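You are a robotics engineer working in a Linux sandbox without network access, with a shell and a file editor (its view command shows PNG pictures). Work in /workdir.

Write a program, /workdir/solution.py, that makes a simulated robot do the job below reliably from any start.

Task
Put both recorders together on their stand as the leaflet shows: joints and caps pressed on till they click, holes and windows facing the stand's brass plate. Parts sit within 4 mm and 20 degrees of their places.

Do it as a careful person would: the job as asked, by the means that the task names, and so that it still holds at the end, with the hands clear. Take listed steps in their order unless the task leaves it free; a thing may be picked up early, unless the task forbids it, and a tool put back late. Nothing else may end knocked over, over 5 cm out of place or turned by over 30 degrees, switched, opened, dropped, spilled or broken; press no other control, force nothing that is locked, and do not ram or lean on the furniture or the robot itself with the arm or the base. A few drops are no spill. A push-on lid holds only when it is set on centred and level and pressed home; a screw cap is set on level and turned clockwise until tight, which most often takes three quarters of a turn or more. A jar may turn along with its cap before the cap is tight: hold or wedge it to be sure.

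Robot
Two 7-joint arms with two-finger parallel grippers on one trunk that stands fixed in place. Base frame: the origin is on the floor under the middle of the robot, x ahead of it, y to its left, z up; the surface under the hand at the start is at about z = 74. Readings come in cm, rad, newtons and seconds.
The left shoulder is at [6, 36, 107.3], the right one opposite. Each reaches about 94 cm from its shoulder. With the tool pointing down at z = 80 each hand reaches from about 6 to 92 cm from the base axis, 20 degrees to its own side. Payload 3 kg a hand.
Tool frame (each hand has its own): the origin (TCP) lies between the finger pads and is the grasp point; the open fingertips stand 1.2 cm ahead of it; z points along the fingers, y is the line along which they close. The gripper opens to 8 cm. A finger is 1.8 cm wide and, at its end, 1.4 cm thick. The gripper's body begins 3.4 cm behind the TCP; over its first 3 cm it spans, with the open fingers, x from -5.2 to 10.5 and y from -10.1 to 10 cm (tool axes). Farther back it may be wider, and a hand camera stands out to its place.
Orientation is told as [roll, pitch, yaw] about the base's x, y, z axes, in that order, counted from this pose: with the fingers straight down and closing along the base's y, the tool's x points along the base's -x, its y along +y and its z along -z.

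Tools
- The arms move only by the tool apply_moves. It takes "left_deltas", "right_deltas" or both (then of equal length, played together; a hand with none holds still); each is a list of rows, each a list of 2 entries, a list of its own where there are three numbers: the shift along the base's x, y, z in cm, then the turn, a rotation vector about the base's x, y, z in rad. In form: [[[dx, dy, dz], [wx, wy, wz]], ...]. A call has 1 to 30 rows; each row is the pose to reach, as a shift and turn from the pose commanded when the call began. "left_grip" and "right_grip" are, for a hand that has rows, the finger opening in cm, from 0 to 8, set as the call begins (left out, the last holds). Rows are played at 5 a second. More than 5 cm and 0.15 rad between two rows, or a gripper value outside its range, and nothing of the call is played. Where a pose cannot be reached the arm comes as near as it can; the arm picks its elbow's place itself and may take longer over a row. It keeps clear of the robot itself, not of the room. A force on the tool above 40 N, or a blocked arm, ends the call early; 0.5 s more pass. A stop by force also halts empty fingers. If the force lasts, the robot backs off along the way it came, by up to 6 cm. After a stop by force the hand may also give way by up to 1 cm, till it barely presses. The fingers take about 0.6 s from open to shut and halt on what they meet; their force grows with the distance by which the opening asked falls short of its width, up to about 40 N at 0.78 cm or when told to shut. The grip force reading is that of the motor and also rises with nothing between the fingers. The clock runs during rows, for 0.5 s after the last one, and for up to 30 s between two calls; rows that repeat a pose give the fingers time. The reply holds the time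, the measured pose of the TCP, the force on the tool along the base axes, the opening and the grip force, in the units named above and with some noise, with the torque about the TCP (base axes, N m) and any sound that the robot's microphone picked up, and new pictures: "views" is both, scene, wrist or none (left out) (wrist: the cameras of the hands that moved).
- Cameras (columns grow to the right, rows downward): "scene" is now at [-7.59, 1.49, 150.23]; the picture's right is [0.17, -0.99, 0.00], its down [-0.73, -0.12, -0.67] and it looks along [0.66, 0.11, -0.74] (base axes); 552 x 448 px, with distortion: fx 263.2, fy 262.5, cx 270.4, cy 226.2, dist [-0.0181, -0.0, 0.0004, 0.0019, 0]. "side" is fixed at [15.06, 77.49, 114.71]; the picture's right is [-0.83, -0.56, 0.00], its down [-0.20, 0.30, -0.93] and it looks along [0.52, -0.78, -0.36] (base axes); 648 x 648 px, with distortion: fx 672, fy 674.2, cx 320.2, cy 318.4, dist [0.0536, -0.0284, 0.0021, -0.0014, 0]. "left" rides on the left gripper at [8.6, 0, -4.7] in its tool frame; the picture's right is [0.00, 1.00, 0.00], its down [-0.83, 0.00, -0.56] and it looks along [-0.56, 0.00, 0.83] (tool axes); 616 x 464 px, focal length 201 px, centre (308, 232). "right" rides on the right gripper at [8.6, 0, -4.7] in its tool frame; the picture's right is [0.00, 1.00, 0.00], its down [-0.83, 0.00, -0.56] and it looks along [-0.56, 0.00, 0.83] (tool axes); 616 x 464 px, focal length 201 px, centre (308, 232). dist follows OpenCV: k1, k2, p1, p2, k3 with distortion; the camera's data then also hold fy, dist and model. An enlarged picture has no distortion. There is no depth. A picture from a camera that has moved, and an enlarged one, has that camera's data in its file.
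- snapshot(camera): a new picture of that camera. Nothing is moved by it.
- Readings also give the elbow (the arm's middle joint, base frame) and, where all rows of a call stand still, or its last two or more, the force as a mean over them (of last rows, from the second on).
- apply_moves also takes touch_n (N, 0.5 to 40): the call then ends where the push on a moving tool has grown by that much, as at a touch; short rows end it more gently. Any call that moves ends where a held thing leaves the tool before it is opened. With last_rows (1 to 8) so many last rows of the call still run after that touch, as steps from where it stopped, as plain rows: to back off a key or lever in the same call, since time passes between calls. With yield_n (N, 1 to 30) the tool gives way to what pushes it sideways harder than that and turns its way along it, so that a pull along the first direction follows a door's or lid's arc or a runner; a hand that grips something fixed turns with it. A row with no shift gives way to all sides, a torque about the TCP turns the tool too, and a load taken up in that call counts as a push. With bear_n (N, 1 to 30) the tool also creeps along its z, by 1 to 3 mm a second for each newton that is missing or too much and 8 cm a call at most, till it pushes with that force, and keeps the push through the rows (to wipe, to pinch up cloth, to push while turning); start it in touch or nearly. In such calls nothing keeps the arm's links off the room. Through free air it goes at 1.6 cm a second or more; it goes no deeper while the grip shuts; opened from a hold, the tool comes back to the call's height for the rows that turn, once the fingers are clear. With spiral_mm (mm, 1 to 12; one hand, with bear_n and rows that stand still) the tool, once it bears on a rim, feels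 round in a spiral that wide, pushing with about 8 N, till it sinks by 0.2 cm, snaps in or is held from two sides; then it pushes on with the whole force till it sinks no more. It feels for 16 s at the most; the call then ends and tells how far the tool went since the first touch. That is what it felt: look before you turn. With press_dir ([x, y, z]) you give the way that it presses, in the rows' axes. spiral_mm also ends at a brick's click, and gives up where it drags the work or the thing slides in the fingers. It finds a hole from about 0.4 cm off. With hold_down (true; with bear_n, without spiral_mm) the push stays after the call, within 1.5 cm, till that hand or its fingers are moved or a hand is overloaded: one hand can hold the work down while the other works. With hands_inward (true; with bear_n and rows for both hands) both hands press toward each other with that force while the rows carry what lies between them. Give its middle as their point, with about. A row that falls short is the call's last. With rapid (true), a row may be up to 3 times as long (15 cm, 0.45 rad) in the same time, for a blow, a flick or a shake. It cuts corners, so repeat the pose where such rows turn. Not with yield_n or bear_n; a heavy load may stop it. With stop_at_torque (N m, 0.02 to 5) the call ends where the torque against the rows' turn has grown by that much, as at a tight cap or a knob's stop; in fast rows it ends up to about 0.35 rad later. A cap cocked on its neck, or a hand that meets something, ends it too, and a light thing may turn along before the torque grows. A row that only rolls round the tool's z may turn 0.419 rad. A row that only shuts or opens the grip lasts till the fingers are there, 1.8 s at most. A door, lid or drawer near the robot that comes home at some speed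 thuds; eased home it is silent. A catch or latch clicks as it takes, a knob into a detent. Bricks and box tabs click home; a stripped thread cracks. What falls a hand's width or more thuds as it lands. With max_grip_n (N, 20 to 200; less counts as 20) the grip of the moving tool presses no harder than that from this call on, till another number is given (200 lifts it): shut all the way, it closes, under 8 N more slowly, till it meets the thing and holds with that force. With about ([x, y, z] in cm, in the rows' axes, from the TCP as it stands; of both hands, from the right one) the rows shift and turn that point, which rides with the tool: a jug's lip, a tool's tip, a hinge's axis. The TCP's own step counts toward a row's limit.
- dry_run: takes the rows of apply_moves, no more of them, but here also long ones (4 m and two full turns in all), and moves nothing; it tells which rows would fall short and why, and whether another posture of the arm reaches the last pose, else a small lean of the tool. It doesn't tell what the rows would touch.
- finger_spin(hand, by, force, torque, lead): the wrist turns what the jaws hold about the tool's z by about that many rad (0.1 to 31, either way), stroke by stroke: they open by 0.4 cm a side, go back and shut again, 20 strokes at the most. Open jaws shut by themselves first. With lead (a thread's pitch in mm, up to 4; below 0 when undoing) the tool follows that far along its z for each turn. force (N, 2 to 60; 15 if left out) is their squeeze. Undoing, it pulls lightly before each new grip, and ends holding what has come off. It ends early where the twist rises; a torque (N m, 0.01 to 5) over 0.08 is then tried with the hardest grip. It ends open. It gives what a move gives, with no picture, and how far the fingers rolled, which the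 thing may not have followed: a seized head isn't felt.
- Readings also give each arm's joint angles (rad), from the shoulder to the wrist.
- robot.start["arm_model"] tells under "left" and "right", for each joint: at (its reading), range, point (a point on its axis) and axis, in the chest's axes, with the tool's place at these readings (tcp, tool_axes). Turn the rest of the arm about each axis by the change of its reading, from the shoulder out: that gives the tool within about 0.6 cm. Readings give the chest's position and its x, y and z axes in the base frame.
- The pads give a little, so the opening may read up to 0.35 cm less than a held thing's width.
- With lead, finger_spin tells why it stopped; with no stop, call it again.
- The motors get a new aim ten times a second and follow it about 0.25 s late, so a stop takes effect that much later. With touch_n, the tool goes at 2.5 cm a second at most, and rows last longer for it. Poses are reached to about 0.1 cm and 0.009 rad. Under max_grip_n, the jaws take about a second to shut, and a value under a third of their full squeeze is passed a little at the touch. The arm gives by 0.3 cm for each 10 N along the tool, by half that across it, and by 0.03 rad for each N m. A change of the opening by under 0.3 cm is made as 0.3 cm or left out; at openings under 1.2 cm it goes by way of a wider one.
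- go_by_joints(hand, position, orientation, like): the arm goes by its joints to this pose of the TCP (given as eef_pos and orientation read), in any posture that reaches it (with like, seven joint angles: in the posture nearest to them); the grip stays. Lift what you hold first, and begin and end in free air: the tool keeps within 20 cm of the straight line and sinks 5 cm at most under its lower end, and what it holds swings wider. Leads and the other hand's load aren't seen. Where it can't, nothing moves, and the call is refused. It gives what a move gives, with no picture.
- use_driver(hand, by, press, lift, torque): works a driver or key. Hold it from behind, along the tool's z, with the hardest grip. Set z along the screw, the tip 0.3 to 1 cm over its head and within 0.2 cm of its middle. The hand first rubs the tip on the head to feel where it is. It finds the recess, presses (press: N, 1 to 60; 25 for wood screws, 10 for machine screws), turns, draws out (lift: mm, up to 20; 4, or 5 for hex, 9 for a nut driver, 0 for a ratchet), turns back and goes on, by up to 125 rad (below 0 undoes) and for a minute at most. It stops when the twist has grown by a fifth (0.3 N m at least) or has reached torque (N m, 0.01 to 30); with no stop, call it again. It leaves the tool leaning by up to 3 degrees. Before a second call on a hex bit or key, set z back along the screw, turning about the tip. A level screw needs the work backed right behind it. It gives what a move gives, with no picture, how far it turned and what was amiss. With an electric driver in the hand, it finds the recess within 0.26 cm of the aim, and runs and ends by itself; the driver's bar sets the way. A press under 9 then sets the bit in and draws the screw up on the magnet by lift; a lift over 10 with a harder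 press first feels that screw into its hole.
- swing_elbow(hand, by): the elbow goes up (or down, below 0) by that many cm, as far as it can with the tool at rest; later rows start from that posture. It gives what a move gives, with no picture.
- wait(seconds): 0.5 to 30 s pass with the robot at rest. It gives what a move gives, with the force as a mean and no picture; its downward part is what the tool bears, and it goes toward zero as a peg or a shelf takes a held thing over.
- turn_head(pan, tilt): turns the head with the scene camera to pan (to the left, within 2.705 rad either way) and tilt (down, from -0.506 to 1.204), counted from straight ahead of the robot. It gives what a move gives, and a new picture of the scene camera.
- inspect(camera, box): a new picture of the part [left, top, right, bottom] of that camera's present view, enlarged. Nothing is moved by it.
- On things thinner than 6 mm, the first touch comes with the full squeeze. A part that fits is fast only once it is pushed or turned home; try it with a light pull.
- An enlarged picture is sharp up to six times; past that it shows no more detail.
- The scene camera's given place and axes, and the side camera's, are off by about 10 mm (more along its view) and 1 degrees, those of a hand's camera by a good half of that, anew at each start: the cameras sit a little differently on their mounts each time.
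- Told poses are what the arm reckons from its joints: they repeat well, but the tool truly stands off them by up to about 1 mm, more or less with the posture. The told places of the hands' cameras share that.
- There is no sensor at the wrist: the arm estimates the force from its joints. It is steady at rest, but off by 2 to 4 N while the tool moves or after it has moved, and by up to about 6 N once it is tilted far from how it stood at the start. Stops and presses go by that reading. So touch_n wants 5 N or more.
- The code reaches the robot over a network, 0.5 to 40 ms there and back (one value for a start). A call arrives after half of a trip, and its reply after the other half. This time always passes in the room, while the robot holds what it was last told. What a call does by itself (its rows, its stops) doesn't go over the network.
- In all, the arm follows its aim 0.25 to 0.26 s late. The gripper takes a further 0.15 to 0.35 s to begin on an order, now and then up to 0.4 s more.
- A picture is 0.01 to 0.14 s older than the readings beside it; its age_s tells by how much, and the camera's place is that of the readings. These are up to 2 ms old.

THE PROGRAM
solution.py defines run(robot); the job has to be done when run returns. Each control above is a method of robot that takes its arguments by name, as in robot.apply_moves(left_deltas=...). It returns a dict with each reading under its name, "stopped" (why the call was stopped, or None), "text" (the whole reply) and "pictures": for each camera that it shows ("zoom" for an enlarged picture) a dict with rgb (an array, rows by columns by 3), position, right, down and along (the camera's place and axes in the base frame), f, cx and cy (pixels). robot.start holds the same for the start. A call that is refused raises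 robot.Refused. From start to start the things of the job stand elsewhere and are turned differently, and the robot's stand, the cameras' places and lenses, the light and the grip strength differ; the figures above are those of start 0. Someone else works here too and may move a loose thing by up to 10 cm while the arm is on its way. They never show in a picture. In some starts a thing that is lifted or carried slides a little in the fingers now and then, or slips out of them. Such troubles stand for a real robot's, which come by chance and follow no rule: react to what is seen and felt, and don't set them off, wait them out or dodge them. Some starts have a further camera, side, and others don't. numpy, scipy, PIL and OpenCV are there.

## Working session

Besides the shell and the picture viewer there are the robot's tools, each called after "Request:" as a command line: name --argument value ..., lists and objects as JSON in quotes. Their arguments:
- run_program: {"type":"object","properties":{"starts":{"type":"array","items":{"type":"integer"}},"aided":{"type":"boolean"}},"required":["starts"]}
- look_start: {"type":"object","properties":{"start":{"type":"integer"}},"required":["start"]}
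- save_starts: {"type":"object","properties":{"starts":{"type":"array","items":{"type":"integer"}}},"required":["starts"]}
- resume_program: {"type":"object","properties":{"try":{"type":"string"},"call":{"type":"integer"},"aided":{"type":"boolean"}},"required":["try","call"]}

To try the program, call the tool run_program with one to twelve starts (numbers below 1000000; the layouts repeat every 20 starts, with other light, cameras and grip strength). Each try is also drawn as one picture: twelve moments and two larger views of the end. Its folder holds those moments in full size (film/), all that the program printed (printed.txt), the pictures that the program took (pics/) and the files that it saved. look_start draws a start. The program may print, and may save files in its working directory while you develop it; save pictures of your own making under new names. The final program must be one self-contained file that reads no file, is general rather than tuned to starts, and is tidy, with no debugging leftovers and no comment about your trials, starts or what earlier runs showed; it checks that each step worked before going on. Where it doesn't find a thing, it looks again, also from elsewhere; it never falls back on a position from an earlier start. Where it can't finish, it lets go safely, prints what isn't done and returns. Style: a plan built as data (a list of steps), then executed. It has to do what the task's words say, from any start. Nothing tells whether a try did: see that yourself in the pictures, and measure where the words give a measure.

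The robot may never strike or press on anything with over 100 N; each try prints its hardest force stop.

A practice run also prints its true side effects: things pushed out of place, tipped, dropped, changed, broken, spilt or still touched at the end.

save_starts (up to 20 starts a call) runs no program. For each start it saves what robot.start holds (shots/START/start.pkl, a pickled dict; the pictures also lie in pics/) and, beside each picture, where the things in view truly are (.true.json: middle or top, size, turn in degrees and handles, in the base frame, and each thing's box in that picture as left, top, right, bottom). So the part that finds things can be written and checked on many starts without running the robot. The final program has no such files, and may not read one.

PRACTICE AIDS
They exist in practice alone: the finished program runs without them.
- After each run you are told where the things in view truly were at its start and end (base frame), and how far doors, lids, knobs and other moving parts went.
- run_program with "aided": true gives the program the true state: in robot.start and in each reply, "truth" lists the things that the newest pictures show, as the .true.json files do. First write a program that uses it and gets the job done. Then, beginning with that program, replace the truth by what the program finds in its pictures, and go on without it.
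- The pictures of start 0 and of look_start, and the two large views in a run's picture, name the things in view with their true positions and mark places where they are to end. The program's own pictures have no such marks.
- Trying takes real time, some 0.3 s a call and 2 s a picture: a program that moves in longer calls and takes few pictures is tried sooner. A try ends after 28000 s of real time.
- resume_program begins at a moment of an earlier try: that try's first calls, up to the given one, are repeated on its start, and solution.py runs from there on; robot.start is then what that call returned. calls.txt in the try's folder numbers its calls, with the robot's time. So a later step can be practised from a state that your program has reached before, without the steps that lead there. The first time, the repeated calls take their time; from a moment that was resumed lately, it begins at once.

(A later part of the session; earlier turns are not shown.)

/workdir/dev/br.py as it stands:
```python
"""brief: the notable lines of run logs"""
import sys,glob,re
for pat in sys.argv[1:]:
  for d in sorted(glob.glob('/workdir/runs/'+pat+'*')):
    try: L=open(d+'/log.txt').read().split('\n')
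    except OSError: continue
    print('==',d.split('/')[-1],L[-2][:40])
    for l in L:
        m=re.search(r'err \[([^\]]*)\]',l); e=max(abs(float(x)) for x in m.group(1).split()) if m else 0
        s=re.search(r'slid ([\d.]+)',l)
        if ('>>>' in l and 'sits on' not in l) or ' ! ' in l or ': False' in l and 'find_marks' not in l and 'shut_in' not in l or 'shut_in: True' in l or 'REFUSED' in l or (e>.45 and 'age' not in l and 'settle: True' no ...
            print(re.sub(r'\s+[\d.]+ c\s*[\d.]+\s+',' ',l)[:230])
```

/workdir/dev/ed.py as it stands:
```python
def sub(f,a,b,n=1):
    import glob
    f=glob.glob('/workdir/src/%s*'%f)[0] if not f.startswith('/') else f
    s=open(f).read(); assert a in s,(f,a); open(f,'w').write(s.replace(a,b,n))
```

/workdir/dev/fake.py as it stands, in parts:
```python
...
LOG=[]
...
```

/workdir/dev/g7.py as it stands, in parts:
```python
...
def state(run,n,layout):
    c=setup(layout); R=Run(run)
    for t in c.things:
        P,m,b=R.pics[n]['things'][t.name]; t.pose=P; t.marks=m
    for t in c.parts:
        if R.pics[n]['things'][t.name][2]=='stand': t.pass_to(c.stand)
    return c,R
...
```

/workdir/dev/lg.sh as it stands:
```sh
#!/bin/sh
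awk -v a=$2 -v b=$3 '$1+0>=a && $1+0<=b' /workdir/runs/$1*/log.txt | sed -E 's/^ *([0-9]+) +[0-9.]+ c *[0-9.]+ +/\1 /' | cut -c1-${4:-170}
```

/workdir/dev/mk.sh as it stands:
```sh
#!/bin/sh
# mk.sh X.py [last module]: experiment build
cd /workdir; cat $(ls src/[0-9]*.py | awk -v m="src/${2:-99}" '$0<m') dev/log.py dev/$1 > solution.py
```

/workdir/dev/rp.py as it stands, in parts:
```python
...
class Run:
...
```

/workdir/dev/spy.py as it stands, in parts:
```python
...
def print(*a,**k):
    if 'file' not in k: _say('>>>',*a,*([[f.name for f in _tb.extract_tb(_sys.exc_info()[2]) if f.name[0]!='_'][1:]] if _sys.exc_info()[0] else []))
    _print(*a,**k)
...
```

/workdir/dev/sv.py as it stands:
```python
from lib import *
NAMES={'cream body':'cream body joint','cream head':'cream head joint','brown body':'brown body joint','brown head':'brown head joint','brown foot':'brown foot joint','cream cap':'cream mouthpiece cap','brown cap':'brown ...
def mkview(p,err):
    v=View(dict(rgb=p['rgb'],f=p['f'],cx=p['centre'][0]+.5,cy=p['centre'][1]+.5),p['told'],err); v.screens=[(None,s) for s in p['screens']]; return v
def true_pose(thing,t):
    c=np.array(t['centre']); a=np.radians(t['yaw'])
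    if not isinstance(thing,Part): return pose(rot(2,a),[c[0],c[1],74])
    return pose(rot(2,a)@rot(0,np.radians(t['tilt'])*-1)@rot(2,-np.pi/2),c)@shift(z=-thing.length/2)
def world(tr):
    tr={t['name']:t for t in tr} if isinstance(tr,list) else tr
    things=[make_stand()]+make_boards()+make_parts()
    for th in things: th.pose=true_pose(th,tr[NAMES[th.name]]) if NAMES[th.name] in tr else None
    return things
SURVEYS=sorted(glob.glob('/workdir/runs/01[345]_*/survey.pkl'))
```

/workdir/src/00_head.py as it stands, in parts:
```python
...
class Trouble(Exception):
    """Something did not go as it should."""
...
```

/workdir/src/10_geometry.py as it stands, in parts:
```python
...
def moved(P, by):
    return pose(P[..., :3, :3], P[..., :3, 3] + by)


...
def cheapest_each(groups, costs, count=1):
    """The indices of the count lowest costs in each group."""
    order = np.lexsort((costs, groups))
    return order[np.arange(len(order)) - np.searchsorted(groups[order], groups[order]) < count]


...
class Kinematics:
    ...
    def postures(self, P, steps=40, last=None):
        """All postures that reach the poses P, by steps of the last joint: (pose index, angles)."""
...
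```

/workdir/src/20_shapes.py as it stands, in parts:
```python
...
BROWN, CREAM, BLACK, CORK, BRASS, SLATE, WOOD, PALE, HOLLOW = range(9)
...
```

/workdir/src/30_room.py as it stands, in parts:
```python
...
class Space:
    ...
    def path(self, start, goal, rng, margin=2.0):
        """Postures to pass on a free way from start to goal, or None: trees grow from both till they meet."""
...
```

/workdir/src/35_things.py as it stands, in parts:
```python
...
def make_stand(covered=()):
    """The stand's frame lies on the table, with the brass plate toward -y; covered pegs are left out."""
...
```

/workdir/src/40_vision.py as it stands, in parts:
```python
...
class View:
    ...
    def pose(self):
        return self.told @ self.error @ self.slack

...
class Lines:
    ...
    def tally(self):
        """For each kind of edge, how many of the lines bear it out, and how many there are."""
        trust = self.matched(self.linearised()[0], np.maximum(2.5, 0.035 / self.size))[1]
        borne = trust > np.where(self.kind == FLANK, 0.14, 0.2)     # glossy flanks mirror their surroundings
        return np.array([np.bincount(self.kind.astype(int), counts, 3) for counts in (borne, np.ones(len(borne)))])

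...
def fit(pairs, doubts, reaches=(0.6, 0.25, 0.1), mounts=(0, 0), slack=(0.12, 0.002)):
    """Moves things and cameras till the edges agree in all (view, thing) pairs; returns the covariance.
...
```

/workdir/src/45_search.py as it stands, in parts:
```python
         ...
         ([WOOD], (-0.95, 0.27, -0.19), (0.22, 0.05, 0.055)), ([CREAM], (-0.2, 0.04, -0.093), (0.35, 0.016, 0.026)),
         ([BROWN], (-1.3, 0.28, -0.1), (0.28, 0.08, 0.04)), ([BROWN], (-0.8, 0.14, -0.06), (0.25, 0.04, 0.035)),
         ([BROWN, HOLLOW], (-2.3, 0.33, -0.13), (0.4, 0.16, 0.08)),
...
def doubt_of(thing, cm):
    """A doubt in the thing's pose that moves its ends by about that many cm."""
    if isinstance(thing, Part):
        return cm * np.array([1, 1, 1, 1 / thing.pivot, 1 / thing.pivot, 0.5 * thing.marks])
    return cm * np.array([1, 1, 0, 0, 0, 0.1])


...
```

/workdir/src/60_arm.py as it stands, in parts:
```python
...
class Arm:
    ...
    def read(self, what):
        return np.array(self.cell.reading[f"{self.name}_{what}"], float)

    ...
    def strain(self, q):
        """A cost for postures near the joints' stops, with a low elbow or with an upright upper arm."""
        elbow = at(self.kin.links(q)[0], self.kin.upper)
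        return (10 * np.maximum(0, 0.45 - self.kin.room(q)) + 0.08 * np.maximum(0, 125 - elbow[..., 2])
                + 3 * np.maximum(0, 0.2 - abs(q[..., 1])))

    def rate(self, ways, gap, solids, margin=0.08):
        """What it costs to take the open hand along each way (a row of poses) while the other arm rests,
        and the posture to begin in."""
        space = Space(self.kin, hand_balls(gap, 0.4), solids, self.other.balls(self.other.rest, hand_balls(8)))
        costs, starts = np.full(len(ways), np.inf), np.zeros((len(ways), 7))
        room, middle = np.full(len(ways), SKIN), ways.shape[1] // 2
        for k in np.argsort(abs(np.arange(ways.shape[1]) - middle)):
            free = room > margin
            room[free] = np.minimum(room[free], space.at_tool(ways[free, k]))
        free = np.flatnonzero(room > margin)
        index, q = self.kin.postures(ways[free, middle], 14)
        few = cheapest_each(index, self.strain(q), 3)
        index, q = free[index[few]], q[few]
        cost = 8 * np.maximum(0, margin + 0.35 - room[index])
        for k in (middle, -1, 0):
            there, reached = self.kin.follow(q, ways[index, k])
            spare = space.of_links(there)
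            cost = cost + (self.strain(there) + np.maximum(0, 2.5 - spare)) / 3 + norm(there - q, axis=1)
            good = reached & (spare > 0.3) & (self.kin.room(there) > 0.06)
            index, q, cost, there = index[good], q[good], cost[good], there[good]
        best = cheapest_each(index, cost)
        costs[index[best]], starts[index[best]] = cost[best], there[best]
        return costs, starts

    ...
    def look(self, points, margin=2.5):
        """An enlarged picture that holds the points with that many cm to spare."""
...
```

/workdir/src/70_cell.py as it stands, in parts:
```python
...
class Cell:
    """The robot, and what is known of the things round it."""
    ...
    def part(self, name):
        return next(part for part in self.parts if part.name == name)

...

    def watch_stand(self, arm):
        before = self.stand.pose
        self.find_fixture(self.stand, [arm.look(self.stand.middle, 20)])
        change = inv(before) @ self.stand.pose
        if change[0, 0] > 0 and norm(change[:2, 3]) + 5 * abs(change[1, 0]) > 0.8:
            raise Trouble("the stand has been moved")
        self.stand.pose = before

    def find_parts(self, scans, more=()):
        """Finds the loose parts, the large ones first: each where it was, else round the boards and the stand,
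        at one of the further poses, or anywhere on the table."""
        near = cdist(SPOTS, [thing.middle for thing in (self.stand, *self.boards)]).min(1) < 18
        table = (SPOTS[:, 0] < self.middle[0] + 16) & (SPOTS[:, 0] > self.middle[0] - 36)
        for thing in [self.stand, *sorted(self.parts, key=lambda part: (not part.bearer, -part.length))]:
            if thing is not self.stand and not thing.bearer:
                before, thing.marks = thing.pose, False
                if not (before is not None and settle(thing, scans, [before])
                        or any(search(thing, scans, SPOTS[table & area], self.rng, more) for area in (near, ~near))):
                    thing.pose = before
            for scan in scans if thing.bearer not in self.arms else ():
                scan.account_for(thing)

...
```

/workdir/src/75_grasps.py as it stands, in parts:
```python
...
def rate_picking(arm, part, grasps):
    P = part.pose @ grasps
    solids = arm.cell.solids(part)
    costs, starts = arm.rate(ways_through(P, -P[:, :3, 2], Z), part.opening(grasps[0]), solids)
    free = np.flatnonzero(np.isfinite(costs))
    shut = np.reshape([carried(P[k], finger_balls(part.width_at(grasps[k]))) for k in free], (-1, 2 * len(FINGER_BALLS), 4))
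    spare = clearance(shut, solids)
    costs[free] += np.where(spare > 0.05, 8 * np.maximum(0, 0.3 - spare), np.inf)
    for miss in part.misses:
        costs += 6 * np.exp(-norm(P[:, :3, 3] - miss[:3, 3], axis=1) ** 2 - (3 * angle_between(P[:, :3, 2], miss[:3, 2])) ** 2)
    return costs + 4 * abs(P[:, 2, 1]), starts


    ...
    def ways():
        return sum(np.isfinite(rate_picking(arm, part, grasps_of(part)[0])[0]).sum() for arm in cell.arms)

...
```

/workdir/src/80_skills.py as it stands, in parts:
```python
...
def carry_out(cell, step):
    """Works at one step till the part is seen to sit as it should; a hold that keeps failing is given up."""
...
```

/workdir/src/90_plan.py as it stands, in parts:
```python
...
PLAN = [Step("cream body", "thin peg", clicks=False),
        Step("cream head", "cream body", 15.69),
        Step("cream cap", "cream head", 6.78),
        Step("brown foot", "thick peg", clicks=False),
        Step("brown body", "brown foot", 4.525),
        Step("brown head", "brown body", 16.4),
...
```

```bash
cd /workdir/dev; python3 - <<'E'
from ed import sub
sub('60',"""        index, q = self.kin.postures(ways[free, middle], 14)
        few = cheapest_each(index, self.strain(q), 3)
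""","""        effort = max(1, 200 // (len(free) + 16))
        index, q = self.kin.postures(ways[free, middle], min(14 * effort, 60))
        few = cheapest_each(index, self.strain(q), 3 * effort)
""")
sub('45',"([BROWN], (-0.8, 0.14, -0.06), (0.25, 0.04, 0.035)),","\n         ([BROWN, WOOD], (-0.8, 0.14, -0.06), (0.25, 0.04, 0.035)),")
sub('45',"0.04)), \n","0.04)),\n")
sub('75',"np.where(spare > 0.05, 8 * np.maximum(0, 0.3 - spare), np.inf)","np.where(spare > 0.05, 12 * np.maximum(0, 0.35 - spare), np.inf)")
s=open('/workdir/src/70_cell.py').read()
a=s.index('    def watch_stand'); b=s.index('    def find_parts')
s=s[:a]+'''    def watch_stand(self, arm):
        """Looks, from where the arm is, whether the stand is still in its place; if it is not, finds it."""
        stand, before = self.stand, self.stand.pose
        scan = arm.look(stand.middle, 20)
        fit([(scan, stand)], {stand: doubt_of(stand, 0.2)}, (0.5, 0.25))
        (borne, seen), stand.pose = stand.tally.sum(1), before
        if borne < 0.8 * seen - 3:
            if not self.find_fixture(stand, [scan]) and borne < 0.5 * seen - 8:
                self.survey(stand)
                raise Trouble("the stand was not seen in its place")
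            change = inv(before) @ stand.pose
            if change[0, 0] > 0 and norm(change[:2, 3]) + 5 * abs(change[1, 0]) > 0.8:
                raise Trouble("the stand has been moved")
            stand.pose = before

'''+s[b:]
open('/workdir/src/70_cell.py','w').write(s)
E
python3 - <<'E'
from g7 import *
c,R=state('024_start112',498,12); part=c.part('brown cap'); LOG.clear(); lib.carry_out(c,PLAN[-1]); print(LOG)
E
cd /workdir/dev; cat > v5.py <<'E'
"""watch_stand on logged pictures: the believed pose is displaced"""
from rp import *
import glob,os,collections
rng=np.random.default_rng(0); C=collections.Counter()
class Ce:
    find_fixture=Cell.find_fixture; watch_stand=Cell.watch_stand
    def survey(s,w): pass
for d in sorted(glob.glob('/workdir/runs/024*')):
    R=Run(os.path.basename(d)); c=Ce(); c.stand=R.stand; c.boards=R.boards; c.rng=rng
    for n,p in list(R.pics.items()):
        if 'watch_stand' not in p['stack'] or rng.random()<.5: continue
        R.state(n); cov=[g for g,k in (('thin peg','cream body'),('thick peg','brown foot')) if p['things'][k][2]=='stand']; R.stand.shape=make_stand(cov).shape; P=R.stand.pose
        for D in (0,rng.uniform(1.2,10)):
            a=rng.uniform(0,7); dv=D*np.array([np.cos(a),np.sin(a),0]); R.stand.pose=moved(P,dv); v=R.scan(n)
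            v.screens=[(o,(moved(b[0],dv),*b[1:]) if o is R.stand or o and p['things'][o.name][2]=='stand' else b) for o,b in v.screens]
            try: c.watch_stand(type('A',(),dict(look=lambda *a:v))()); res='quiet'
            except Trouble as e: res=str(e)[10:25]+(' ok' if norm((R.stand.pose-P)[:2,3])<.8 and R.stand.pose[:3,0]@P[:3,0]>.99 else ' BAD'*('moved' in str(e)))
            C[D>0,res]+=1
            if (D>0)==(res=='quiet') or 'BAD' in res: print(d[-8:],n,round(D,1),res,R.stand.tally.sum(1))
print(C)
E
python3 v5.py
```

```text
start115 317 2.3 quiet [146. 146.]
start115 448 1.4 quiet [66. 85.]
start118 152 1.7 quiet [20. 55.]
Counter({(False, 'quiet'): 96, (True, 'has been moved ok'): 89, (True, 'was not seen in'): 4, (True, 'quiet'): 3})Traceback (most recent call last):
  File "<stdin>", line 1, in <module>
  File "/workdir/dev/g7.py", line 2, in <module>
    from rp import Run
ModuleNotFoundError: No module named 'rp'
```

```bash
cd /workdir/dev; python3 - <<'E'
s=open('/workdir/src/70_cell.py').read()
a=s.index('        (borne, seen), stand.pose'); b=s.index('    def find_parts')
s=s[:a]+'''        borne, seen = stand.tally.sum(1)
        if borne < 0.8 * seen - 3:
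            stand.pose = before
            if not self.find_fixture(stand, [scan]) and borne < 0.5 * seen - 8:
                self.survey(stand)
                raise Trouble("the stand was not seen in its place")
        change = inv(before) @ stand.pose
        if change[0, 0] > 0 and norm(change[:2, 3]) + 5 * abs(change[1, 0]) > 1.2:
            raise Trouble("the stand has been moved")
        stand.pose = before

'''+s[b:]
open('/workdir/src/70_cell.py','w').write(s)
E
cat > g9.py <<'E'
from g7 import *
c,R=state('024_start112',498,12); part=c.part('brown cap'); LOG.clear(); lib.carry_out(c,PLAN[-1]); print(LOG)
E
python3 g9.py; sed -i "s/        if ('>>>' in l/        if 'settle: False stand' in l and ',' not in l: continue\n        if 'press' in l and '!' in l: continue\n        if ('>>>' in l/" br.py; cd ..; sh dev/mk.sh spy.py
```

```text
['take r z1.8 t-0 a16 s0.8 ENDS', 'SETDOWN', 'take r z1.8 t-0 a16 s0.4', 'mount']
```

Request:
run_program --starts '[200,201,202,203,204,205,206,207,208,209,210,211]' --aided true

```text
start 200: the program ran to its end; ended at 559 s after 422 calls; force stops 0; side effects: none; picture: runs/025_start200/film.png
truly, at the start (base frame, cm): recorder stand middle [56.7, 8.6, 76.9], turned -55.0 degrees; cream body joint middle [63.3, -22.5, 76.4], turned -89.0 degrees; brown foot joint middle [52.2, 27.3, 77.5], turned -106.0 degrees; cream head joint middle [67.1, -11.4, 76.4], turned -89.0 degrees; cream mouthpiece cap middle [73.1, -7.1, 75.7], turned 98.0 degrees; brown body joint middle [63.4, 38.9, 76.6], turned -94.0 degrees; brown head joint middle [67.5, 29.6, 76.7], turned -93.0 degrees; brown mouthpiece cap middle [56.6, -7.2, 76.0], turned 46.0 degrees; sopranino parts board middle [63.3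, -16.5, 75.2], turned -89.0 degrees; descant parts board middle [63.4, 34.4, 75.3], turned -94.0 degrees
truly, at the end (base frame, cm): recorder stand middle [56.7, 8.6, 76.9], turned -55.0 degrees; cream body joint middle [60.2, 4.9, 85.0], turned -55.0 degrees; brown foot joint middle [54.5, 13.1, 79.5], turned -55.0 degrees; cream head joint middle [60.2, 4.9, 96.6], turned -54.0 degrees; cream mouthpiece cap middle [60.2, 4.9, 100.2], turned -160.0 degrees; brown body joint middle [54.5, 13.1, 90.1], turned -54.0 degrees; brown head joint middle [54.5, 13.0, 103.2], turned -54.0 degrees; brown mouthpiece cap middle [54.5, 13.0, 108.0], turned -26.0 degrees; closet door middle [32.7, -61.6, 105.6], slid to 88.0 (shut 0.0, open 88.0); descant parts board middle [63.4, 34.6, 75.3], turned -93.0 degrees
truly, parts that move: closet door slides from 0 (shut) to 880 (open) mm: 880 at the start, 880 to 880 on the way, 880 at the end
The cream body sits on the thin peg.
The cream head sits on the cream body.
The cream cap sits on the cream head.
The brown foot sits on the thick peg.
The brown body sits on the brown foot.
The brown head sits on the brown body.
The brown cap sits on the brown head.

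start 201: the program ran to its end; ended at 767 s after 569 calls; force stops 0; side effects: none; picture: runs/025_start201/film.png
truly, at the start (base frame, cm): recorder stand middle [71.3, 5.0, 76.9], turned 33.0 degrees; cream body joint middle [76.2, -26.0, 76.4], turned -72.0 degrees; brown foot joint middle [71.4, 37.1, 77.5], turned -19.0 degrees; cream head joint middle [76.7, -14.3, 76.4], turned -72.0 degrees; cream mouthpiece cap middle [73.5, -7.4, 75.1], turned 79.0 degrees; brown body joint middle [74.2, 32.6, 76.6], turned -90.0 degrees; brown head joint middle [78.9, 23.6, 76.7], turned -90.0 degrees; brown mouthpiece cap middle [77.6, -8.1, 75.8], turned -171.0 degrees; sopranino parts board middle [74.5, -20.3, 75.2], turned -72.0 degrees; descant parts board middle [74.5, 28.1, 75.3], turned -90.0 degrees
truly, at the end (base frame, cm): recorder stand middle [71.3, 5.0, 76.9], turned 33.0 degrees; cream body joint middle [75.0, 8.4, 85.0], turned 33.0 degrees; brown foot joint middle [66.6, 3.0, 79.5], turned 35.0 degrees; cream head joint middle [75.0, 8.4, 96.6], turned 33.0 degrees; cream mouthpiece cap middle [75.0, 8.4, 100.2], turned -19.0 degrees; brown body joint middle [66.6, 3.0, 90.1], turned 33.0 degrees; brown head joint middle [66.7, 3.0, 103.2], turned 34.0 degrees; brown mouthpiece cap middle [66.7, 3.0, 107.9], turned 149.0 degrees; closet door middle [42.7, -66.6, 105.6], slid to 88.0 (shut 0.0, open 88.0)
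truly, parts that move: closet door slides from 0 (shut) to 880 (open) mm: 880 at the start, 880 to 880 on the way, 880 at the end
The cream body sits on the thin peg.
The cream head sits on the cream body.
The cream cap sits on the cream head.
The brown foot sits on the thick peg.
The brown body sits on the brown foot.
brown head: the brown head and its place could not be measured
The brown head sits on the brown body.
The brown cap sits on the brown head.

start 202: the program ran to its end; ended at 683 s after 500 calls; force stops 0; side effects: none; picture: runs/025_start202/film.png
truly, at the start (base frame, cm): recorder stand middle [75.6, 2.2, 76.9], turned -16.0 degrees; cream body joint middle [75.3, -33.0, 76.4], turned -85.0 degrees; brown foot joint middle [69.9, 17.8, 77.5], turned -132.0 degrees; cream head joint middle [78.3, -21.7, 76.4], turned -85.0 degrees; cream mouthpiece cap middle [79.2, -16.3, 75.5], turned -18.0 degrees; brown body joint middle [78.8, 29.5, 76.6], turned -96.0 degrees; brown head joint middle [82.4, 20.0, 76.7], turned -96.0 degrees; brown mouthpiece cap middle [65.1, -25.8, 76.0], turned 100.0 degrees; sopranino parts board middle [74.8, -27.1, 75.2], turned -85.0 degrees; descant parts board middle [78.6, 24.9, 75.3], turned -96.0 degrees
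truly, at the end (base frame, cm): recorder stand middle [75.6, 2.2, 76.9], turned -16.0 degrees; cream body joint middle [80.6, 1.6, 85.0], turned -16.0 degrees; brown foot joint middle [71.0, 4.4, 79.5], turned -15.0 degrees; cream head joint middle [80.6, 1.6, 96.6], turned -16.0 degrees; cream mouthpiece cap middle [80.6, 1.6, 100.2], turned 171.0 degrees; brown body joint middle [71.0, 4.4, 90.1], turned -16.0 degrees; brown head joint middle [71.0, 4.4, 103.2], turned -16.0 degrees; brown mouthpiece cap middle [71.0, 4.4, 107.9], turned -166.0 degrees; closet door middle [42.7, -71.6, 105.6], slid to 88.0 (shut 0.0, open 88.0)
truly, parts that move: closet door slides from 0 (shut) to 880 (open) mm: 880 at the start, 880 to 880 on the way, 880 at the end
The cream body sits on the thin peg.
The cream head sits on the cream body.
cream cap: the cream cap is not where it was
The cream cap sits on the cream head.
The brown foot sits on the thick peg.
The brown body sits on the brown foot.
The brown head sits on the brown body.
The brown cap sits on the brown head.

start 203: the program ran to its end; ended at 765 s after 559 calls; force stops 0; side effects: none; picture: runs/025_start203/film.png
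truly, at the start (base frame, cm): recorder stand middle [59.4, 8.4, 76.9], turned 0.0 degrees; cream body joint middle [61.1, -28.1, 76.4], turned -78.0 degrees; brown foot joint middle [66.2, 16.9, 75.4], turned -15.0 degrees; cream head joint middle [62.8, -16.5, 76.4], turned -78.0 degrees; cream mouthpiece cap middle [70.0, -20.8, 75.7], turned 159.0 degrees; brown body joint middle [59.8, 36.4, 76.6], turned -102.0 degrees; brown head joint middle [62.5, 26.6, 76.7], turned -102.0 degrees; brown mouthpiece cap middle [52.8, -16.6, 76.0], turned -120.0 degrees; descant parts board middle [59.2, 31.9, 75.3], turned -102.0 degrees; sopranino parts board middle [59.9, -22.2, 75.2], turned -78.0 degrees; recorder leaflet middle [87.0, 2.3, 87.3], turned -87.0 degrees
truly, at the end (base frame, cm): recorder stand middle [59.4, 8.4, 76.9], turned 0.0 degrees; cream body joint middle [64.4, 9.3, 85.0], turned 0.0 degrees; brown foot joint middle [54.4, 9.2, 79.5], turned 3.0 degrees; cream head joint middle [64.4, 9.3, 96.6], turned 0.0 degrees; cream mouthpiece cap middle [64.4, 9.3, 100.2], turned 132.0 degrees; brown body joint middle [54.4, 9.2, 90.1], turned 0.0 degrees; brown head joint middle [54.4, 9.2, 103.2], turned 0.0 degrees; brown mouthpiece cap middle [54.4, 9.3, 107.9], turned -150.0 degrees; closet door middle [27.7, -66.6, 105.6], slid to 88.0 (shut 0.0, open 88.0); descant parts board middle [59.2, 32.0, 75.3], turned -102.0 degrees
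truly, parts that move: closet door slides from 0 (shut) to 880 (open) mm: 880 at the start, 880 to 880 on the way, 880 at the end
The cream body sits on the thin peg.
The cream head sits on the cream body.
The cream cap sits on the cream head.
brown foot: the brown foot slipped out of the fingers
The brown foot sits on the thick peg.
The brown body sits on the brown foot.
The brown head sits on the brown body.
The brown cap sits on the brown head.

start 204: the program ran to its end; ended at 870 s after 640 calls; force stops 0; side effects: none; picture: runs/025_start204/film.png
truly, at the start (base frame, cm): recorder stand middle [63.2, 0.8, 76.9], turned 122.0 degrees; cream body joint middle [68.1, -30.0, 76.4], turned -96.0 degrees; brown foot joint middle [60.7, 12.7, 76.9], turned -60.0 degrees; cream head joint middle [73.2, -19.5, 76.4], turned -96.0 degrees; cream mouthpiece cap middle [63.5, -16.0, 75.7], turned 76.0 degrees; brown body joint middle [68.2, 30.0, 76.6], turned -90.0 degrees; brown head joint middle [72.9, 21.0, 76.7], turned -90.0 degrees; brown mouthpiece cap middle [54.7, -25.3, 75.7], turned -82.0 degrees; sopranino parts board middle [68.7, -24.1, 75.2], turned -96.0 degrees; descant parts board middle [68.5, 25.5, 75.3], turned -90.0 degrees
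truly, at the end (base frame, cm): recorder stand middle [63.2, 0.9, 76.9], turned 122.0 degrees; cream body joint middle [59.8, 4.6, 85.0], turned 122.0 degrees; brown foot joint middle [65.2, -3.8, 79.5], turned 122.0 degrees; cream head joint middle [59.8, 4.6, 96.6], turned 127.0 degrees; cream mouthpiece cap middle [59.8, 4.6, 100.2], turned -175.0 degrees; brown body joint middle [65.2, -3.8, 90.1], turned 124.0 degrees; brown head joint middle [65.2, -3.9, 103.3], turned 124.0 degrees; brown mouthpiece cap middle [65.2, -3.9, 108.0], turned -61.0 degrees; closet door middle [37.7, -71.6, 105.6], slid to 88.0 (shut 0.0, open 88.0)
truly, parts that move: closet door slides from 0 (shut) to 880 (open) mm: 880 at the start, 880 to 880 on the way, 880 at the end
The cream body sits on the thin peg.
The cream head sits on the cream body.
The cream cap sits on the cream head.
The brown foot sits on the thick peg.
The brown body sits on the brown foot.
The brown head sits on the brown body.
brown cap: the brown cap slipped out of the fingers
The brown cap sits on the brown head.

start 205: the program ran to its end; ended at 705 s after 522 calls; force stops 0; side effects: none; picture: runs/025_start205/film.png
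truly, at the start (base frame, cm): recorder stand middle [65.1, 0.9, 76.9], turned -14.0 degrees; cream body joint middle [75.1, -31.8, 76.4], turned -99.0 degrees; brown foot joint middle [82.0, 34.0, 77.5], turned 73.0 degrees; cream head joint middle [80.8, -21.7, 76.4], turned -99.0 degrees; cream mouthpiece cap middle [82.5, -27.2, 75.7], turned 177.0 degrees; brown body joint middle [75.6, 31.8, 76.6], turned -115.0 degrees; brown head joint middle [76.0, 21.7, 76.7], turned -115.0 degrees; brown mouthpiece cap middle [76.5, -26.6, 76.0], turned -171.0 degrees; descant parts board middle [73.9, 27.5, 75.3], turned -115.0 degrees; sopranino parts board middle [76.1, -26.0, 75.2], turned -99.0 degrees
truly, at the end (base frame, cm): recorder stand middle [65.1, 0.9, 76.9], turned -14.0 degrees; cream body joint middle [70.2, 0.5, 85.0], turned -14.0 degrees; brown foot joint middle [60.5, 2.9, 79.5], turned -12.0 degrees; cream head joint middle [70.2, 0.5, 96.6], turned -14.0 degrees; cream mouthpiece cap middle [70.2, 0.5, 100.2], turned 177.0 degrees; brown body joint middle [60.5, 2.9, 90.1], turned -17.0 degrees; brown head joint middle [60.4, 2.9, 103.2], turned -15.0 degrees; brown mouthpiece cap middle [60.4, 2.9, 107.9], turned -164.0 degrees; closet door middle [42.7, -71.6, 105.6], slid to 88.0 (shut 0.0, open 88.0)
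truly, parts that move: closet door slides from 0 (shut) to 880 (open) mm: 880 at the start, 880 to 880 on the way, 880 at the end
The cream body sits on the thin peg.
The cream head sits on the cream body.
The cream cap sits on the cream head.
The brown foot sits on the thick peg.
The brown body sits on the brown foot.
The brown head sits on the brown body.
The brown cap sits on the brown head.

start 206: the program ran to its end; ended at 577 s after 423 calls; force stops 0; side effects: none; picture: runs/025_start206/film.png
truly, at the start (base frame, cm): recorder stand middle [56.3, -7.1, 76.9], turned -23.0 degrees; cream body joint middle [60.2, -41.8, 76.4], turned -85.0 degrees; brown foot joint middle [47.6, 2.8, 75.4], turned 159.0 degrees; cream head joint middle [63.1, -30.5, 76.4], turned -85.0 degrees; cream mouthpiece cap middle [60.3, -21.2, 75.1], turned 83.0 degrees; brown body joint middle [58.2, 20.0, 76.6], turned -90.0 degrees; brown head joint middle [62.9, 11.0, 76.7], turned -90.0 degrees; brown mouthpiece cap middle [50.6, -33.9, 76.0], turned -24.0 degrees; sopranino parts board middle [59.7, -35.9, 75.2], turned -85.0 degrees; descant parts board middle [58.5, 15.5, 75.3], turned -90.0 degrees; recorder leaflet middle [87.9, -10.3, 87.3], turned -89.0 degrees; blue paint bottle middle [93.0, 18.1, 81.8], turned -68.0 degrees; yellow paint bottle middle [91.8, 26.3, 81.8], turned -82.0 degrees; red paint bottle middle [93.0, 34.5, 81.8], turned -96.0 degrees
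truly, at the end (base frame, cm): recorder stand middle [56.1, -7.0, 76.9], turned -23.0 degrees; cream body joint middle [61.0, -8.3, 85.0], turned -23.0 degrees; brown foot joint middle [51.8, -4.4, 79.5], turned -23.0 degrees; cream head joint middle [61.0, -8.3, 96.6], turned -22.0 degrees; cream mouthpiece cap middle [61.0, -8.3, 100.2], turned 37.0 degrees; brown body joint middle [51.8, -4.4, 90.1], turned -21.0 degrees; brown head joint middle [51.8, -4.3, 103.2], turned -23.0 degrees; brown mouthpiece cap middle [51.8, -4.3, 108.0], turned -173.0 degrees; sopranino parts board middle [59.7, -35.9, 75.2], turned -85.0 degrees
truly, parts that move: closet door slides from 0 (shut) to 880 (open) mm: 880 at the start, 880 to 880 on the way, 880 at the end
The cream body sits on the thin peg.
The cream head sits on the cream body.
The cream cap sits on the cream head.
The brown foot sits on the thick peg.
The brown body sits on the brown foot.
The brown head sits on the brown body.
The brown cap sits on the brown head.

start 207: the program ran to its end; ended at 1616 s after 1159 calls; force stops 0; side effects: rec cap on the floor; picture: runs/025_start207/film.png
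truly, at the start (base frame, cm): recorder stand middle [58.2, 6.7, 76.9], turned 6.0 degrees; cream body joint middle [58.3, -21.8, 76.4], turned -98.0 degrees; brown foot joint middle [55.4, 25.4, 77.5], turned 120.0 degrees; cream head joint middle [63.9, -11.5, 76.4], turned -98.0 degrees; cream mouthpiece cap middle [40.0, -22.0, 75.1], turned 7.0 degrees; brown body joint middle [62.4, 36.9, 76.6], turned -98.0 degrees; brown head joint middle [65.7, 27.4, 76.7], turned -98.0 degrees; brown mouthpiece cap middle [66.9, -16.2, 76.0], turned 76.0 degrees; sopranino parts board middle [59.2, -15.9, 75.2], turned -98.0 degrees; descant parts board middle [62.0, 32.4, 75.3], turned -98.0 degrees; recorder leaflet middle [88.7, 2.1, 87.3], turned -87.0 degrees
truly, at the end (base frame, cm): 
truly, parts that move: closet door slides from 0 (shut) to 880 (open) mm: 880 at the start, 880 to 880 on the way, 880 at the end
The cream body sits on the thin peg.
The cream head sits on the cream body.
The cream cap sits on the cream head.
brown foot: the brown foot slipped out of the fingers
The brown foot sits on the thick peg.
The brown body sits on the brown foot.
The brown head sits on the brown body.
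brown cap: the brown cap is not where it was
brown cap: the brown cap is not where it was
brown cap: the brown cap slipped out of the fingers
brown cap: the right arm was stopped (right hand): the held thing left the tool; the commanded pose is now the measured one
brown cap: the brown cap is not where it was
brown cap: the brown cap was not found
brown cap: the brown cap was not found
brown cap: the brown cap is not where it was
brown cap: the brown cap is not where it was
brown cap: the brown cap was not found
brown cap: the brown cap is not where it was
Stopped: the brown cap could not be put on the brown head. Not put on: brown cap.

start 208: the program ran to its end; ended at 543 s after 406 calls; force stops 0; side effects: none; picture: runs/025_start208/film.png
truly, at the start (base frame, cm): recorder stand middle [66.9, 7.9, 76.9], turned -81.0 degrees; cream body joint middle [68.8, -25.6, 76.4], turned -86.0 degrees; brown foot joint middle [61.6, 21.9, 77.5], turned -17.0 degrees; cream head joint middle [72.1, -14.4, 76.4], turned -86.0 degrees; cream mouthpiece cap middle [65.1, -9.8, 75.5], turned 4.0 degrees; brown body joint middle [68.6, 34.1, 76.6], turned -90.0 degrees; brown head joint middle [73.2, 25.1, 76.7], turned -90.0 degrees; brown mouthpiece cap middle [57.6, -12.1, 76.0], turned 81.0 degrees; sopranino parts board middle [68.5, -19.7, 75.2], turned -86.0 degrees; descant parts board middle [68.9, 29.6, 75.3], turned -90.0 degrees; recorder leaflet middle [93.6, 4.2, 87.3], turned -96.0 degrees
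truly, at the end (base frame, cm): recorder stand middle [66.9, 7.9, 76.9], turned -81.0 degrees; cream body joint middle [68.5, 3.1, 85.0], turned -81.0 degrees; brown foot joint middle [66.9, 13.0, 79.5], turned -81.0 degrees; cream head joint middle [68.5, 3.1, 96.6], turned -81.0 degrees; cream mouthpiece cap middle [68.5, 3.1, 100.2], turned -161.0 degrees; brown body joint middle [66.9, 12.9, 90.1], turned -81.0 degrees; brown head joint middle [67.0, 12.9, 103.2], turned -81.0 degrees; brown mouthpiece cap middle [67.0, 12.9, 108.0], turned -22.0 degrees; closet door middle [37.7, -66.6, 105.6], slid to 88.0 (shut 0.0, open 88.0)
truly, parts that move: closet door slides from 0 (shut) to 880 (open) mm: 880 at the start, 880 to 880 on the way, 880 at the end
The cream body sits on the thin peg.
The cream head sits on the cream body.
The cream cap sits on the cream head.
The brown foot sits on the thick peg.
The brown body sits on the brown foot.
The brown head sits on the brown body.
The brown cap sits on the brown head.

start 209: the program ran to its end; ended at 634 s after 454 calls; force stops 0; side effects: none; picture: runs/025_start209/film.png
truly, at the start (base frame, cm): recorder stand middle [59.5, -1.8, 76.9], turned -19.0 degrees; cream body joint middle [65.2, -30.8, 76.4], turned -97.0 degrees; brown foot joint middle [60.5, 18.3, 77.5], turned -113.0 degrees; cream head joint middle [70.5, -20.3, 76.4], turned -97.0 degrees; cream mouthpiece cap middle [53.4, -14.7, 75.1], turned 6.0 degrees; brown body joint middle [68.7, 30.2, 76.6], turned -87.0 degrees; brown head joint middle [73.9, 21.5, 76.7], turned -87.0 degrees; brown mouthpiece cap middle [73.1, -9.2, 75.4], turned -111.0 degrees; sopranino parts board middle [66.0, -24.8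, 75.2], turned -97.0 degrees; descant parts board middle [69.3, 25.7, 75.3], turned -87.0 degrees; recorder leaflet middle [93.9, -7.5, 87.3], turned -89.0 degrees
truly, at the end (base frame, cm): recorder stand middle [59.5, -1.8, 76.9], turned -19.0 degrees; cream body joint middle [64.5, -2.6, 85.0], turned -20.0 degrees; brown foot joint middle [55.0, 0.6, 79.5], turned -18.0 degrees; cream head joint middle [64.5, -2.7, 96.7], turned -19.0 degrees; cream mouthpiece cap middle [64.5, -2.7, 100.2], turned 86.0 degrees; brown body joint middle [55.0, 0.6, 90.1], turned -19.0 degrees; brown head joint middle [55.1, 0.6, 103.2], turned -19.0 degrees; brown mouthpiece cap middle [55.1, 0.7, 107.9], turned -59.0 degrees; closet door middle [32.7, -71.6, 105.6], slid to 88.0 (shut 0.0, open 88.0)
truly, parts that move: closet door slides from 0 (shut) to 880 (open) mm: 880 at the start, 880 to 880 on the way, 880 at the end
The cream body sits on the thin peg.
The cream head sits on the cream body.
The cream cap sits on the cream head.
The brown foot sits on the thick peg.
The brown body sits on the brown foot.
The brown head sits on the brown body.
The brown cap sits on the brown head.

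start 210: the program ran to its end; ended at 619 s after 471 calls; force stops 0; side effects: none; picture: runs/025_start210/film.png
truly, at the start (base frame, cm): recorder stand middle [69.6, -5.0, 76.9], turned -128.0 degrees; cream body joint middle [74.4, -37.3, 76.4], turned -92.0 degrees; brown foot joint middle [72.9, 9.5, 75.4], turned 161.0 degrees; cream head joint middle [78.8, -26.5, 76.4], turned -92.0 degrees; cream mouthpiece cap middle [85.2, -21.3, 75.4], turned -154.0 degrees; brown body joint middle [75.7, 26.4, 76.6], turned -98.0 degrees; brown head joint middle [79.0, 16.8, 76.7], turned -98.0 degrees; brown mouthpiece cap middle [83.8, -31.6, 76.0], turned 44.0 degrees; descant parts board middle [75.3, 21.8, 75.3], turned -98.0 degrees; sopranino parts board middle [74.7, -31.4, 75.2], turned -92.0 degrees
truly, at the end (base frame, cm): recorder stand middle [69.6, -5.0, 76.9], turned -128.0 degrees; cream body joint middle [67.1, -9.5, 85.0], turned -128.0 degrees; brown foot joint middle [73.3, -1.6, 79.5], turned -128.0 degrees; cream head joint middle [67.1, -9.5, 96.6], turned -128.0 degrees; cream mouthpiece cap middle [67.1, -9.5, 100.2], turned -128.0 degrees; brown body joint middle [73.3, -1.6, 90.1], turned -128.0 degrees; brown head joint middle [73.3, -1.6, 103.2], turned -128.0 degrees; brown mouthpiece cap middle [73.3, -1.6, 107.9], turned -166.0 degrees; closet door middle [42.7, -76.6, 105.6], slid to 88.0 (shut 0.0, open 88.0)
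truly, parts that move: closet door slides from 0 (shut) to 880 (open) mm: 880 at the start, 880 to 880 on the way, 880 at the end
The cream body sits on the thin peg.
The cream head sits on the cream body.
The cream cap sits on the cream head.
The brown foot sits on the thick peg.
The brown body sits on the brown foot.
The brown head sits on the brown body.
The brown cap sits on the brown head.

start 211: the program ran to its end; ended at 644 s after 469 calls; force stops 0; side effects: none; picture: runs/025_start211/film.png
truly, at the start (base frame, cm): recorder stand middle [70.4, -3.0, 76.9], turned -40.0 degrees; cream body joint middle [68.5, -36.7, 76.4], turned -97.0 degrees; brown foot joint middle [76.1, 6.8, 75.4], turned -177.0 degrees; cream head joint middle [73.7, -26.2, 76.4], turned -97.0 degrees; cream mouthpiece cap middle [59.6, -23.4, 75.7], turned 99.0 degrees; brown body joint middle [68.9, 25.4, 76.6], turned -93.0 degrees; brown head joint middle [73.0, 16.1, 76.7], turned -93.0 degrees; brown mouthpiece cap middle [71.9, -31.6, 76.0], turned 87.0 degrees; sopranino parts board middle [69.2, -30.8, 75.2], turned -97.0 degrees; descant parts board middle [68.9, 20.8, 75.3], turned -93.0 degrees
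truly, at the end (base frame, cm): recorder stand middle [70.5, -3.0, 76.9], turned -40.0 degrees; cream body joint middle [74.8, -5.6, 85.0], turned -40.0 degrees; brown foot joint middle [67.1, 0.8, 79.5], turned -41.0 degrees; cream head joint middle [74.8, -5.6, 96.6], turned -40.0 degrees; cream mouthpiece cap middle [74.8, -5.6, 100.2], turned 72.0 degrees; brown body joint middle [67.2, 0.8, 90.1], turned -39.0 degrees; brown head joint middle [67.2, 0.8, 103.2], turned -41.0 degrees; brown mouthpiece cap middle [67.1, 0.9, 108.0], turned 169.0 degrees; closet door middle [37.7, -76.6, 105.6], slid to 88.0 (shut 0.0, open 88.0)
truly, parts that move: closet door slides from 0 (shut) to 880 (open) mm: 880 at the start, 880 to 880 on the way, 880 at the end
The cream body sits on the thin peg.
The cream head sits on the cream body.
The cream cap sits on the cream head.
The brown foot sits on the thick peg.
The brown body sits on the brown foot.
The brown head sits on the brown body.
The brown cap sits on the brown head.
```

```bash
cd /workdir; python3 dev/br.py 025 | cut -c1-170 | grep -v "settle: False" | head -110
```

```text
== 025_start200  422  558.8 c 46.1  end rss 246
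== 025_start201  569  766.6 c 63.8  end rss 267
 456 >>> brown head: the brown head and its place could not be measured ['deliver', 'mount', 'measure_joint']
== 025_start202  499  683.1 c 54.4  end rss 278
 164 >>> cream cap: the cream cap is not where it was ['attend_to', 'examine']
 164 survey cream cap
 204 REFUSED go_by_joints it found no way there; nothing moved right
== 025_start203  559  764.8 c 62.5  end rss 266
  42 shut_in: True brown foot
  54 set_down 
 287 >>> brown foot: the brown foot slipped out of the fingers ['deliver', 'mount', 'travel', 'swing', 'call']
 287 survey brown foot
== 025_start204  640  870.0 c 74.5  end rss 275
 283 set_down 
 320 recognised: False brown foot 14/14 27/59 0/0 err [0.15 0.13 0.15] tilt 2/8 yaw 76
 320 check_hold: slid 0.45 z3.0 t16 a179 s0.9
 413 check_hold: slid 0.44 z8.1 t-0 a9 s0.2
 567 >>> brown cap: the brown cap slipped out of the fingers ['deliver', 'mount', 'travel', 'swing', 'call']
 567 survey brown cap
== 025_start205  522  705.5 c 58.4  end rss 270
== 025_start206  423  576.6 c 45.2  end rss 266
 251 ! apply_moves stopped in row 5 (left hand): it sank and bears again, or is held from two sides; the commanded pose is now th
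 254 press brown foot err [-0.02  0.04  0.02] tilt 0/0 yaw -0 off 0.04 | 3.00:-0(0.09)S 0.02:6S 0.02:4 0.01:9 0.02:-0
== 025_start207 1158 1615.9 c120.3  end rss 281
  23 REFUSED go_by_joints it found no way there; nothing moved right
 253 >>> brown foot: the brown foot slipped out of the fingers ['deliver', 'mount', 'travel', 'swing', 'call']
 253 survey brown foot
 540 ! MOVED brown mouthpiece cap [66.9, -16.1, 76.0] at 539 -> [59.7, -14.8, 76.0] 90
 542 recognised: False brown cap 0/26 0/23 0/0 err [ 7.25 -1.21  0.01] tilt 89/90
 543 >>> brown cap: the brown cap is not where it was ['attend_to', 'fetch', 'take']
 552 >>> brown cap: the brown cap is not where it was ['attend_to', 'examine']
 552 survey brown cap
 583 >>> brown cap: the brown cap slipped out of the fingers ['attend_to', 'fetch', 'glide', 'rows', 'call']
 583 survey brown cap
 584 ! MOVED brown mouthpiece cap [59.7, -14.9, 76.0] at 582 -> [24.9, 1.0, 76.0] 82
 584 ! go_by_joints stopped (right hand): the held thing left the tool; the commanded pose is now the measured one
 584 >>> brown cap: the right arm was stopped (right hand): the held thing left the tool; the commanded pose is now the measured one ['attend_to', 'examine', 'survey', 'o
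 584 survey brown cap
 585 ! MOVED brown mouthpiece cap [24.9, 1.0, 76.0] at 584 -> [32.0, 24.3, 2.1] 159
 585 ! go_by_joints None heard: thud, thud
 654 >>> brown cap: the brown cap is not where it was ['attend_to', 'examine']
 654 survey brown cap
 755 >>> brown cap: the brown cap was not found ['attend_to', 'examine', 'survey']
 755 survey brown cap
 855 >>> brown cap: the brown cap was not found ['attend_to', 'examine', 'survey']
 855 survey brown cap
 944 >>> brown cap: the brown cap is not where it was ['attend_to', 'examine']
 944 survey brown cap
1026 >>> brown cap: the brown cap is not where it was ['attend_to', 'examine']
1026 survey brown cap
1123 >>> brown cap: the brown cap was not found ['attend_to', 'examine', 'survey']
1123 survey brown cap
1156 >>> brown cap: the brown cap is not where it was ['attend_to', 'examine']
1156 >>> Stopped: the brown cap could not be put on the brown head. Not put on: brown cap. ['carry_out']
== 025_start208  406  543.4 c 45.9  end rss 253
== 025_start209  454  633.5 c 49.2  end rss 266
== 025_start210  471  618.8 c 49.5  end rss 253
  28 shut_in: True cream cap
  41 set_down 
 251 set_down 
== 025_start211  468  644.0 c 51.6  end rss 251
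 226 set_down 
 263 REFUSED go_by_joints it found no way there; nothing moved right
```

```bash
cd /workdir; sh dev/lg.sh 025_start207 572 586 150; sed -n '578,586p' runs/025_start207/calls.txt | cut -c1-100; echo; sh dev/lg.sh 025_start207 240 270 130 | grep -v "stand\|board"; echo; sh dev/lg.sh 025_start203 276 305 130| grep -v "stand\|board"; echo; sh dev/lg.sh 025_start204 555 590 130| grep -v "stand\|board"; echo;  sh dev/lg.sh 024_start119 228 240 130| grep -v "stand\|board"
```

```text
576 take ('right', 'z0.5 t-0 a2 s0.4')
578 recognised: True brown cap 24/24 48/48 0/0 err [-0.06 -0.06  0.14] tilt 90/90
580 recognised: True brown cap 24/24 46/46 0/0 err [-0.13 -0.07  0.19] tilt 90/90
582 take: gap 2.89 want 2.79
583 >>> brown cap: the brown cap slipped out of the fingers ['attend_to', 'fetch', 'glide', 'rows', 'call']
583 examine brown cap
583 survey brown cap
584 ! MOVED brown mouthpiece cap [59.7, -14.9, 76.0] at 582 -> [24.9, 1.0, 76.0] 82
584 ! go_by_joints stopped (right hand): the held thing left the tool; the commanded pose is now the measured one
584 >>> brown cap: the right arm was stopped (right hand): the held thing left the tool; the commanded pose is now the measured one ['attend_to', 'exa
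584 examine brown cap
584 survey brown cap
585 ! MOVED brown mouthpiece cap [24.9, 1.0, 76.0] at 584 -> [32.0, 24.3, 2.1] 159
585 ! go_by_joints None heard: thud, thud
578 778.2 s inspect
579 779.5 s apply_moves
580 779.5 s inspect
581 781.5 s apply_moves
582 783.2 s apply_moves
583 785.5 s apply_moves
584 786.0 s go_by_joints
585 788.5 s go_by_joints
586 790.7 s go_by_joints

247 recognised: True brown foot 103/106 143/146 0/0 err [-0.03 -0.1   0.03] tilt 0/0 yaw -31
247 measure: [0.008 0.008 0.015] [237, 242, 247]
247 find_marks: True [237, 242, 247] 103/106 142/143 31/32 err [-0.04 -0.11  0.03] tilt 0/0 yaw 1
247 mount ('left', 'any turn')
253 >>> brown foot: the brown foot slipped out of the fingers ['deliver', 'mount', 'travel', 'swing', 'call']
253 examine brown foot
253 survey brown foot
264 settle: True brown body [255, 258, 262, 264] 246/246 92/94 0/0 col 0.85 err [ 0.06  0.04 -0.39] tilt 90/90
264 settle: True brown head [255, 258, 262, 264] 145/146 100/104 0/0 col 0.84 err [-0.05 -0.21  0.03] tilt 90/90
264 settle: True brown foot [255, 258, 262, 264] 140/144 175/178 0/0 col 1.05 err [-0.08 -0.25 -0.29] tilt 92/92
264 settle: True brown cap [255, 258, 262, 264] 76/76 101/122 0/0 col 0.91 err [ 0.21 -0.24 -0.44] tilt 89/90

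277 take ('left', 'z4.9 t15 a177 s0.4')
279 recognised: True brown foot 29/34 78/80 0/0 err [-0.06  0.08  0.02] tilt 92/92
281 recognised: True brown foot 18/18 74/75 0/0 err [-0.08  0.09  0.01] tilt 92/92
283 take: gap 2.58 want 2.55
285 recognised: True brown foot 7/7 45/45 0/0 err [-0.12  0.13  0.05] tilt 92/92
285 check_hold: slid 0.05 z4.8 t15 a176 s0.4
285 mount ('left', 'any turn')
287 >>> brown foot: the brown foot slipped out of the fingers ['deliver', 'mount', 'travel', 'swing', 'call']
287 examine brown foot
287 survey brown foot
298 settle: True brown body [289, 291, 295, 298] 243/244 94/96 0/0 col 0.79 err [ 0.05  0.19 -0.33] tilt 90/90
298 settle: True brown head [289, 291, 295, 298] 150/151 106/110 0/0 col 0.84 err [-0.03  0.1  -0.08] tilt 90/90
298 settle: True brown foot [289, 291, 295, 298] 133/134 180/186 0/0 col 0.84 err [-0.08  0.02 -0.14] tilt 57/57
298 settle: True brown cap [289, 291, 295, 298] 51/52 43/44 0/0 col 0.94 err [ 0.13  0.18 -0.58] tilt 85/90

556 recognised: True brown cap 26/26 15/15 0/0 err [-0.03  0.08 -0.06] tilt 104/104
558 take: gap 2.87 want 2.72
562 recognised: True brown cap 35/35 61/61 0/0 err [-0.02  0.07  0.  ] tilt 104/104
562 check_hold: slid 0.05 z2.9 t90 a-92 s0.1
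562 mount ('left', 'any turn')
567 >>> brown cap: the brown cap slipped out of the fingers ['deliver', 'mount', 'travel', 'swing', 'call']
567 examine brown cap
567 survey brown cap
578 settle: False brown cap [569, 572, 575, 578] 38/40 25/39 0/0 col 0.16 err [ 24.95 -19.4    1.6 ] tilt 47/0
578 settle: True brown cap [569, 572, 575, 578] 48/48 48/51 0/0 col 0.80 err [ 0.01  0.05 -0.08] tilt 0/0
588 settle: True brown cap [583, 588] 52/52 45/45 0/0 col 0.73 err [-0.02  0.02  0.03] tilt 0/0
588 misfit: aside 29.07 height -32.27 lean 0.003 turn 0.00

230 take ('left', 'z1.4 t-0 a-1 s0.4')
232 recognised: True cream cap 20/20 22/22 0/0 err [ 0.04  0.14 -0.02] tilt 89/90
234 recognised: True cream cap 18/18 21/21 0/0 err [0.07 0.14 0.01] tilt 89/90
236 take: gap 2.16 want 2.09
237 >>> cream cap: the cream cap slipped out of the fingers ['attend_to', 'fetch', 'glide', 'rows', 'call']
237 examine cream cap
237 survey cream cap
238 ! MOVED cream mouthpiece cap [47.7, -21.6, 75.7] at 236 -> [44.6, -23.8, 75.1] 90
```

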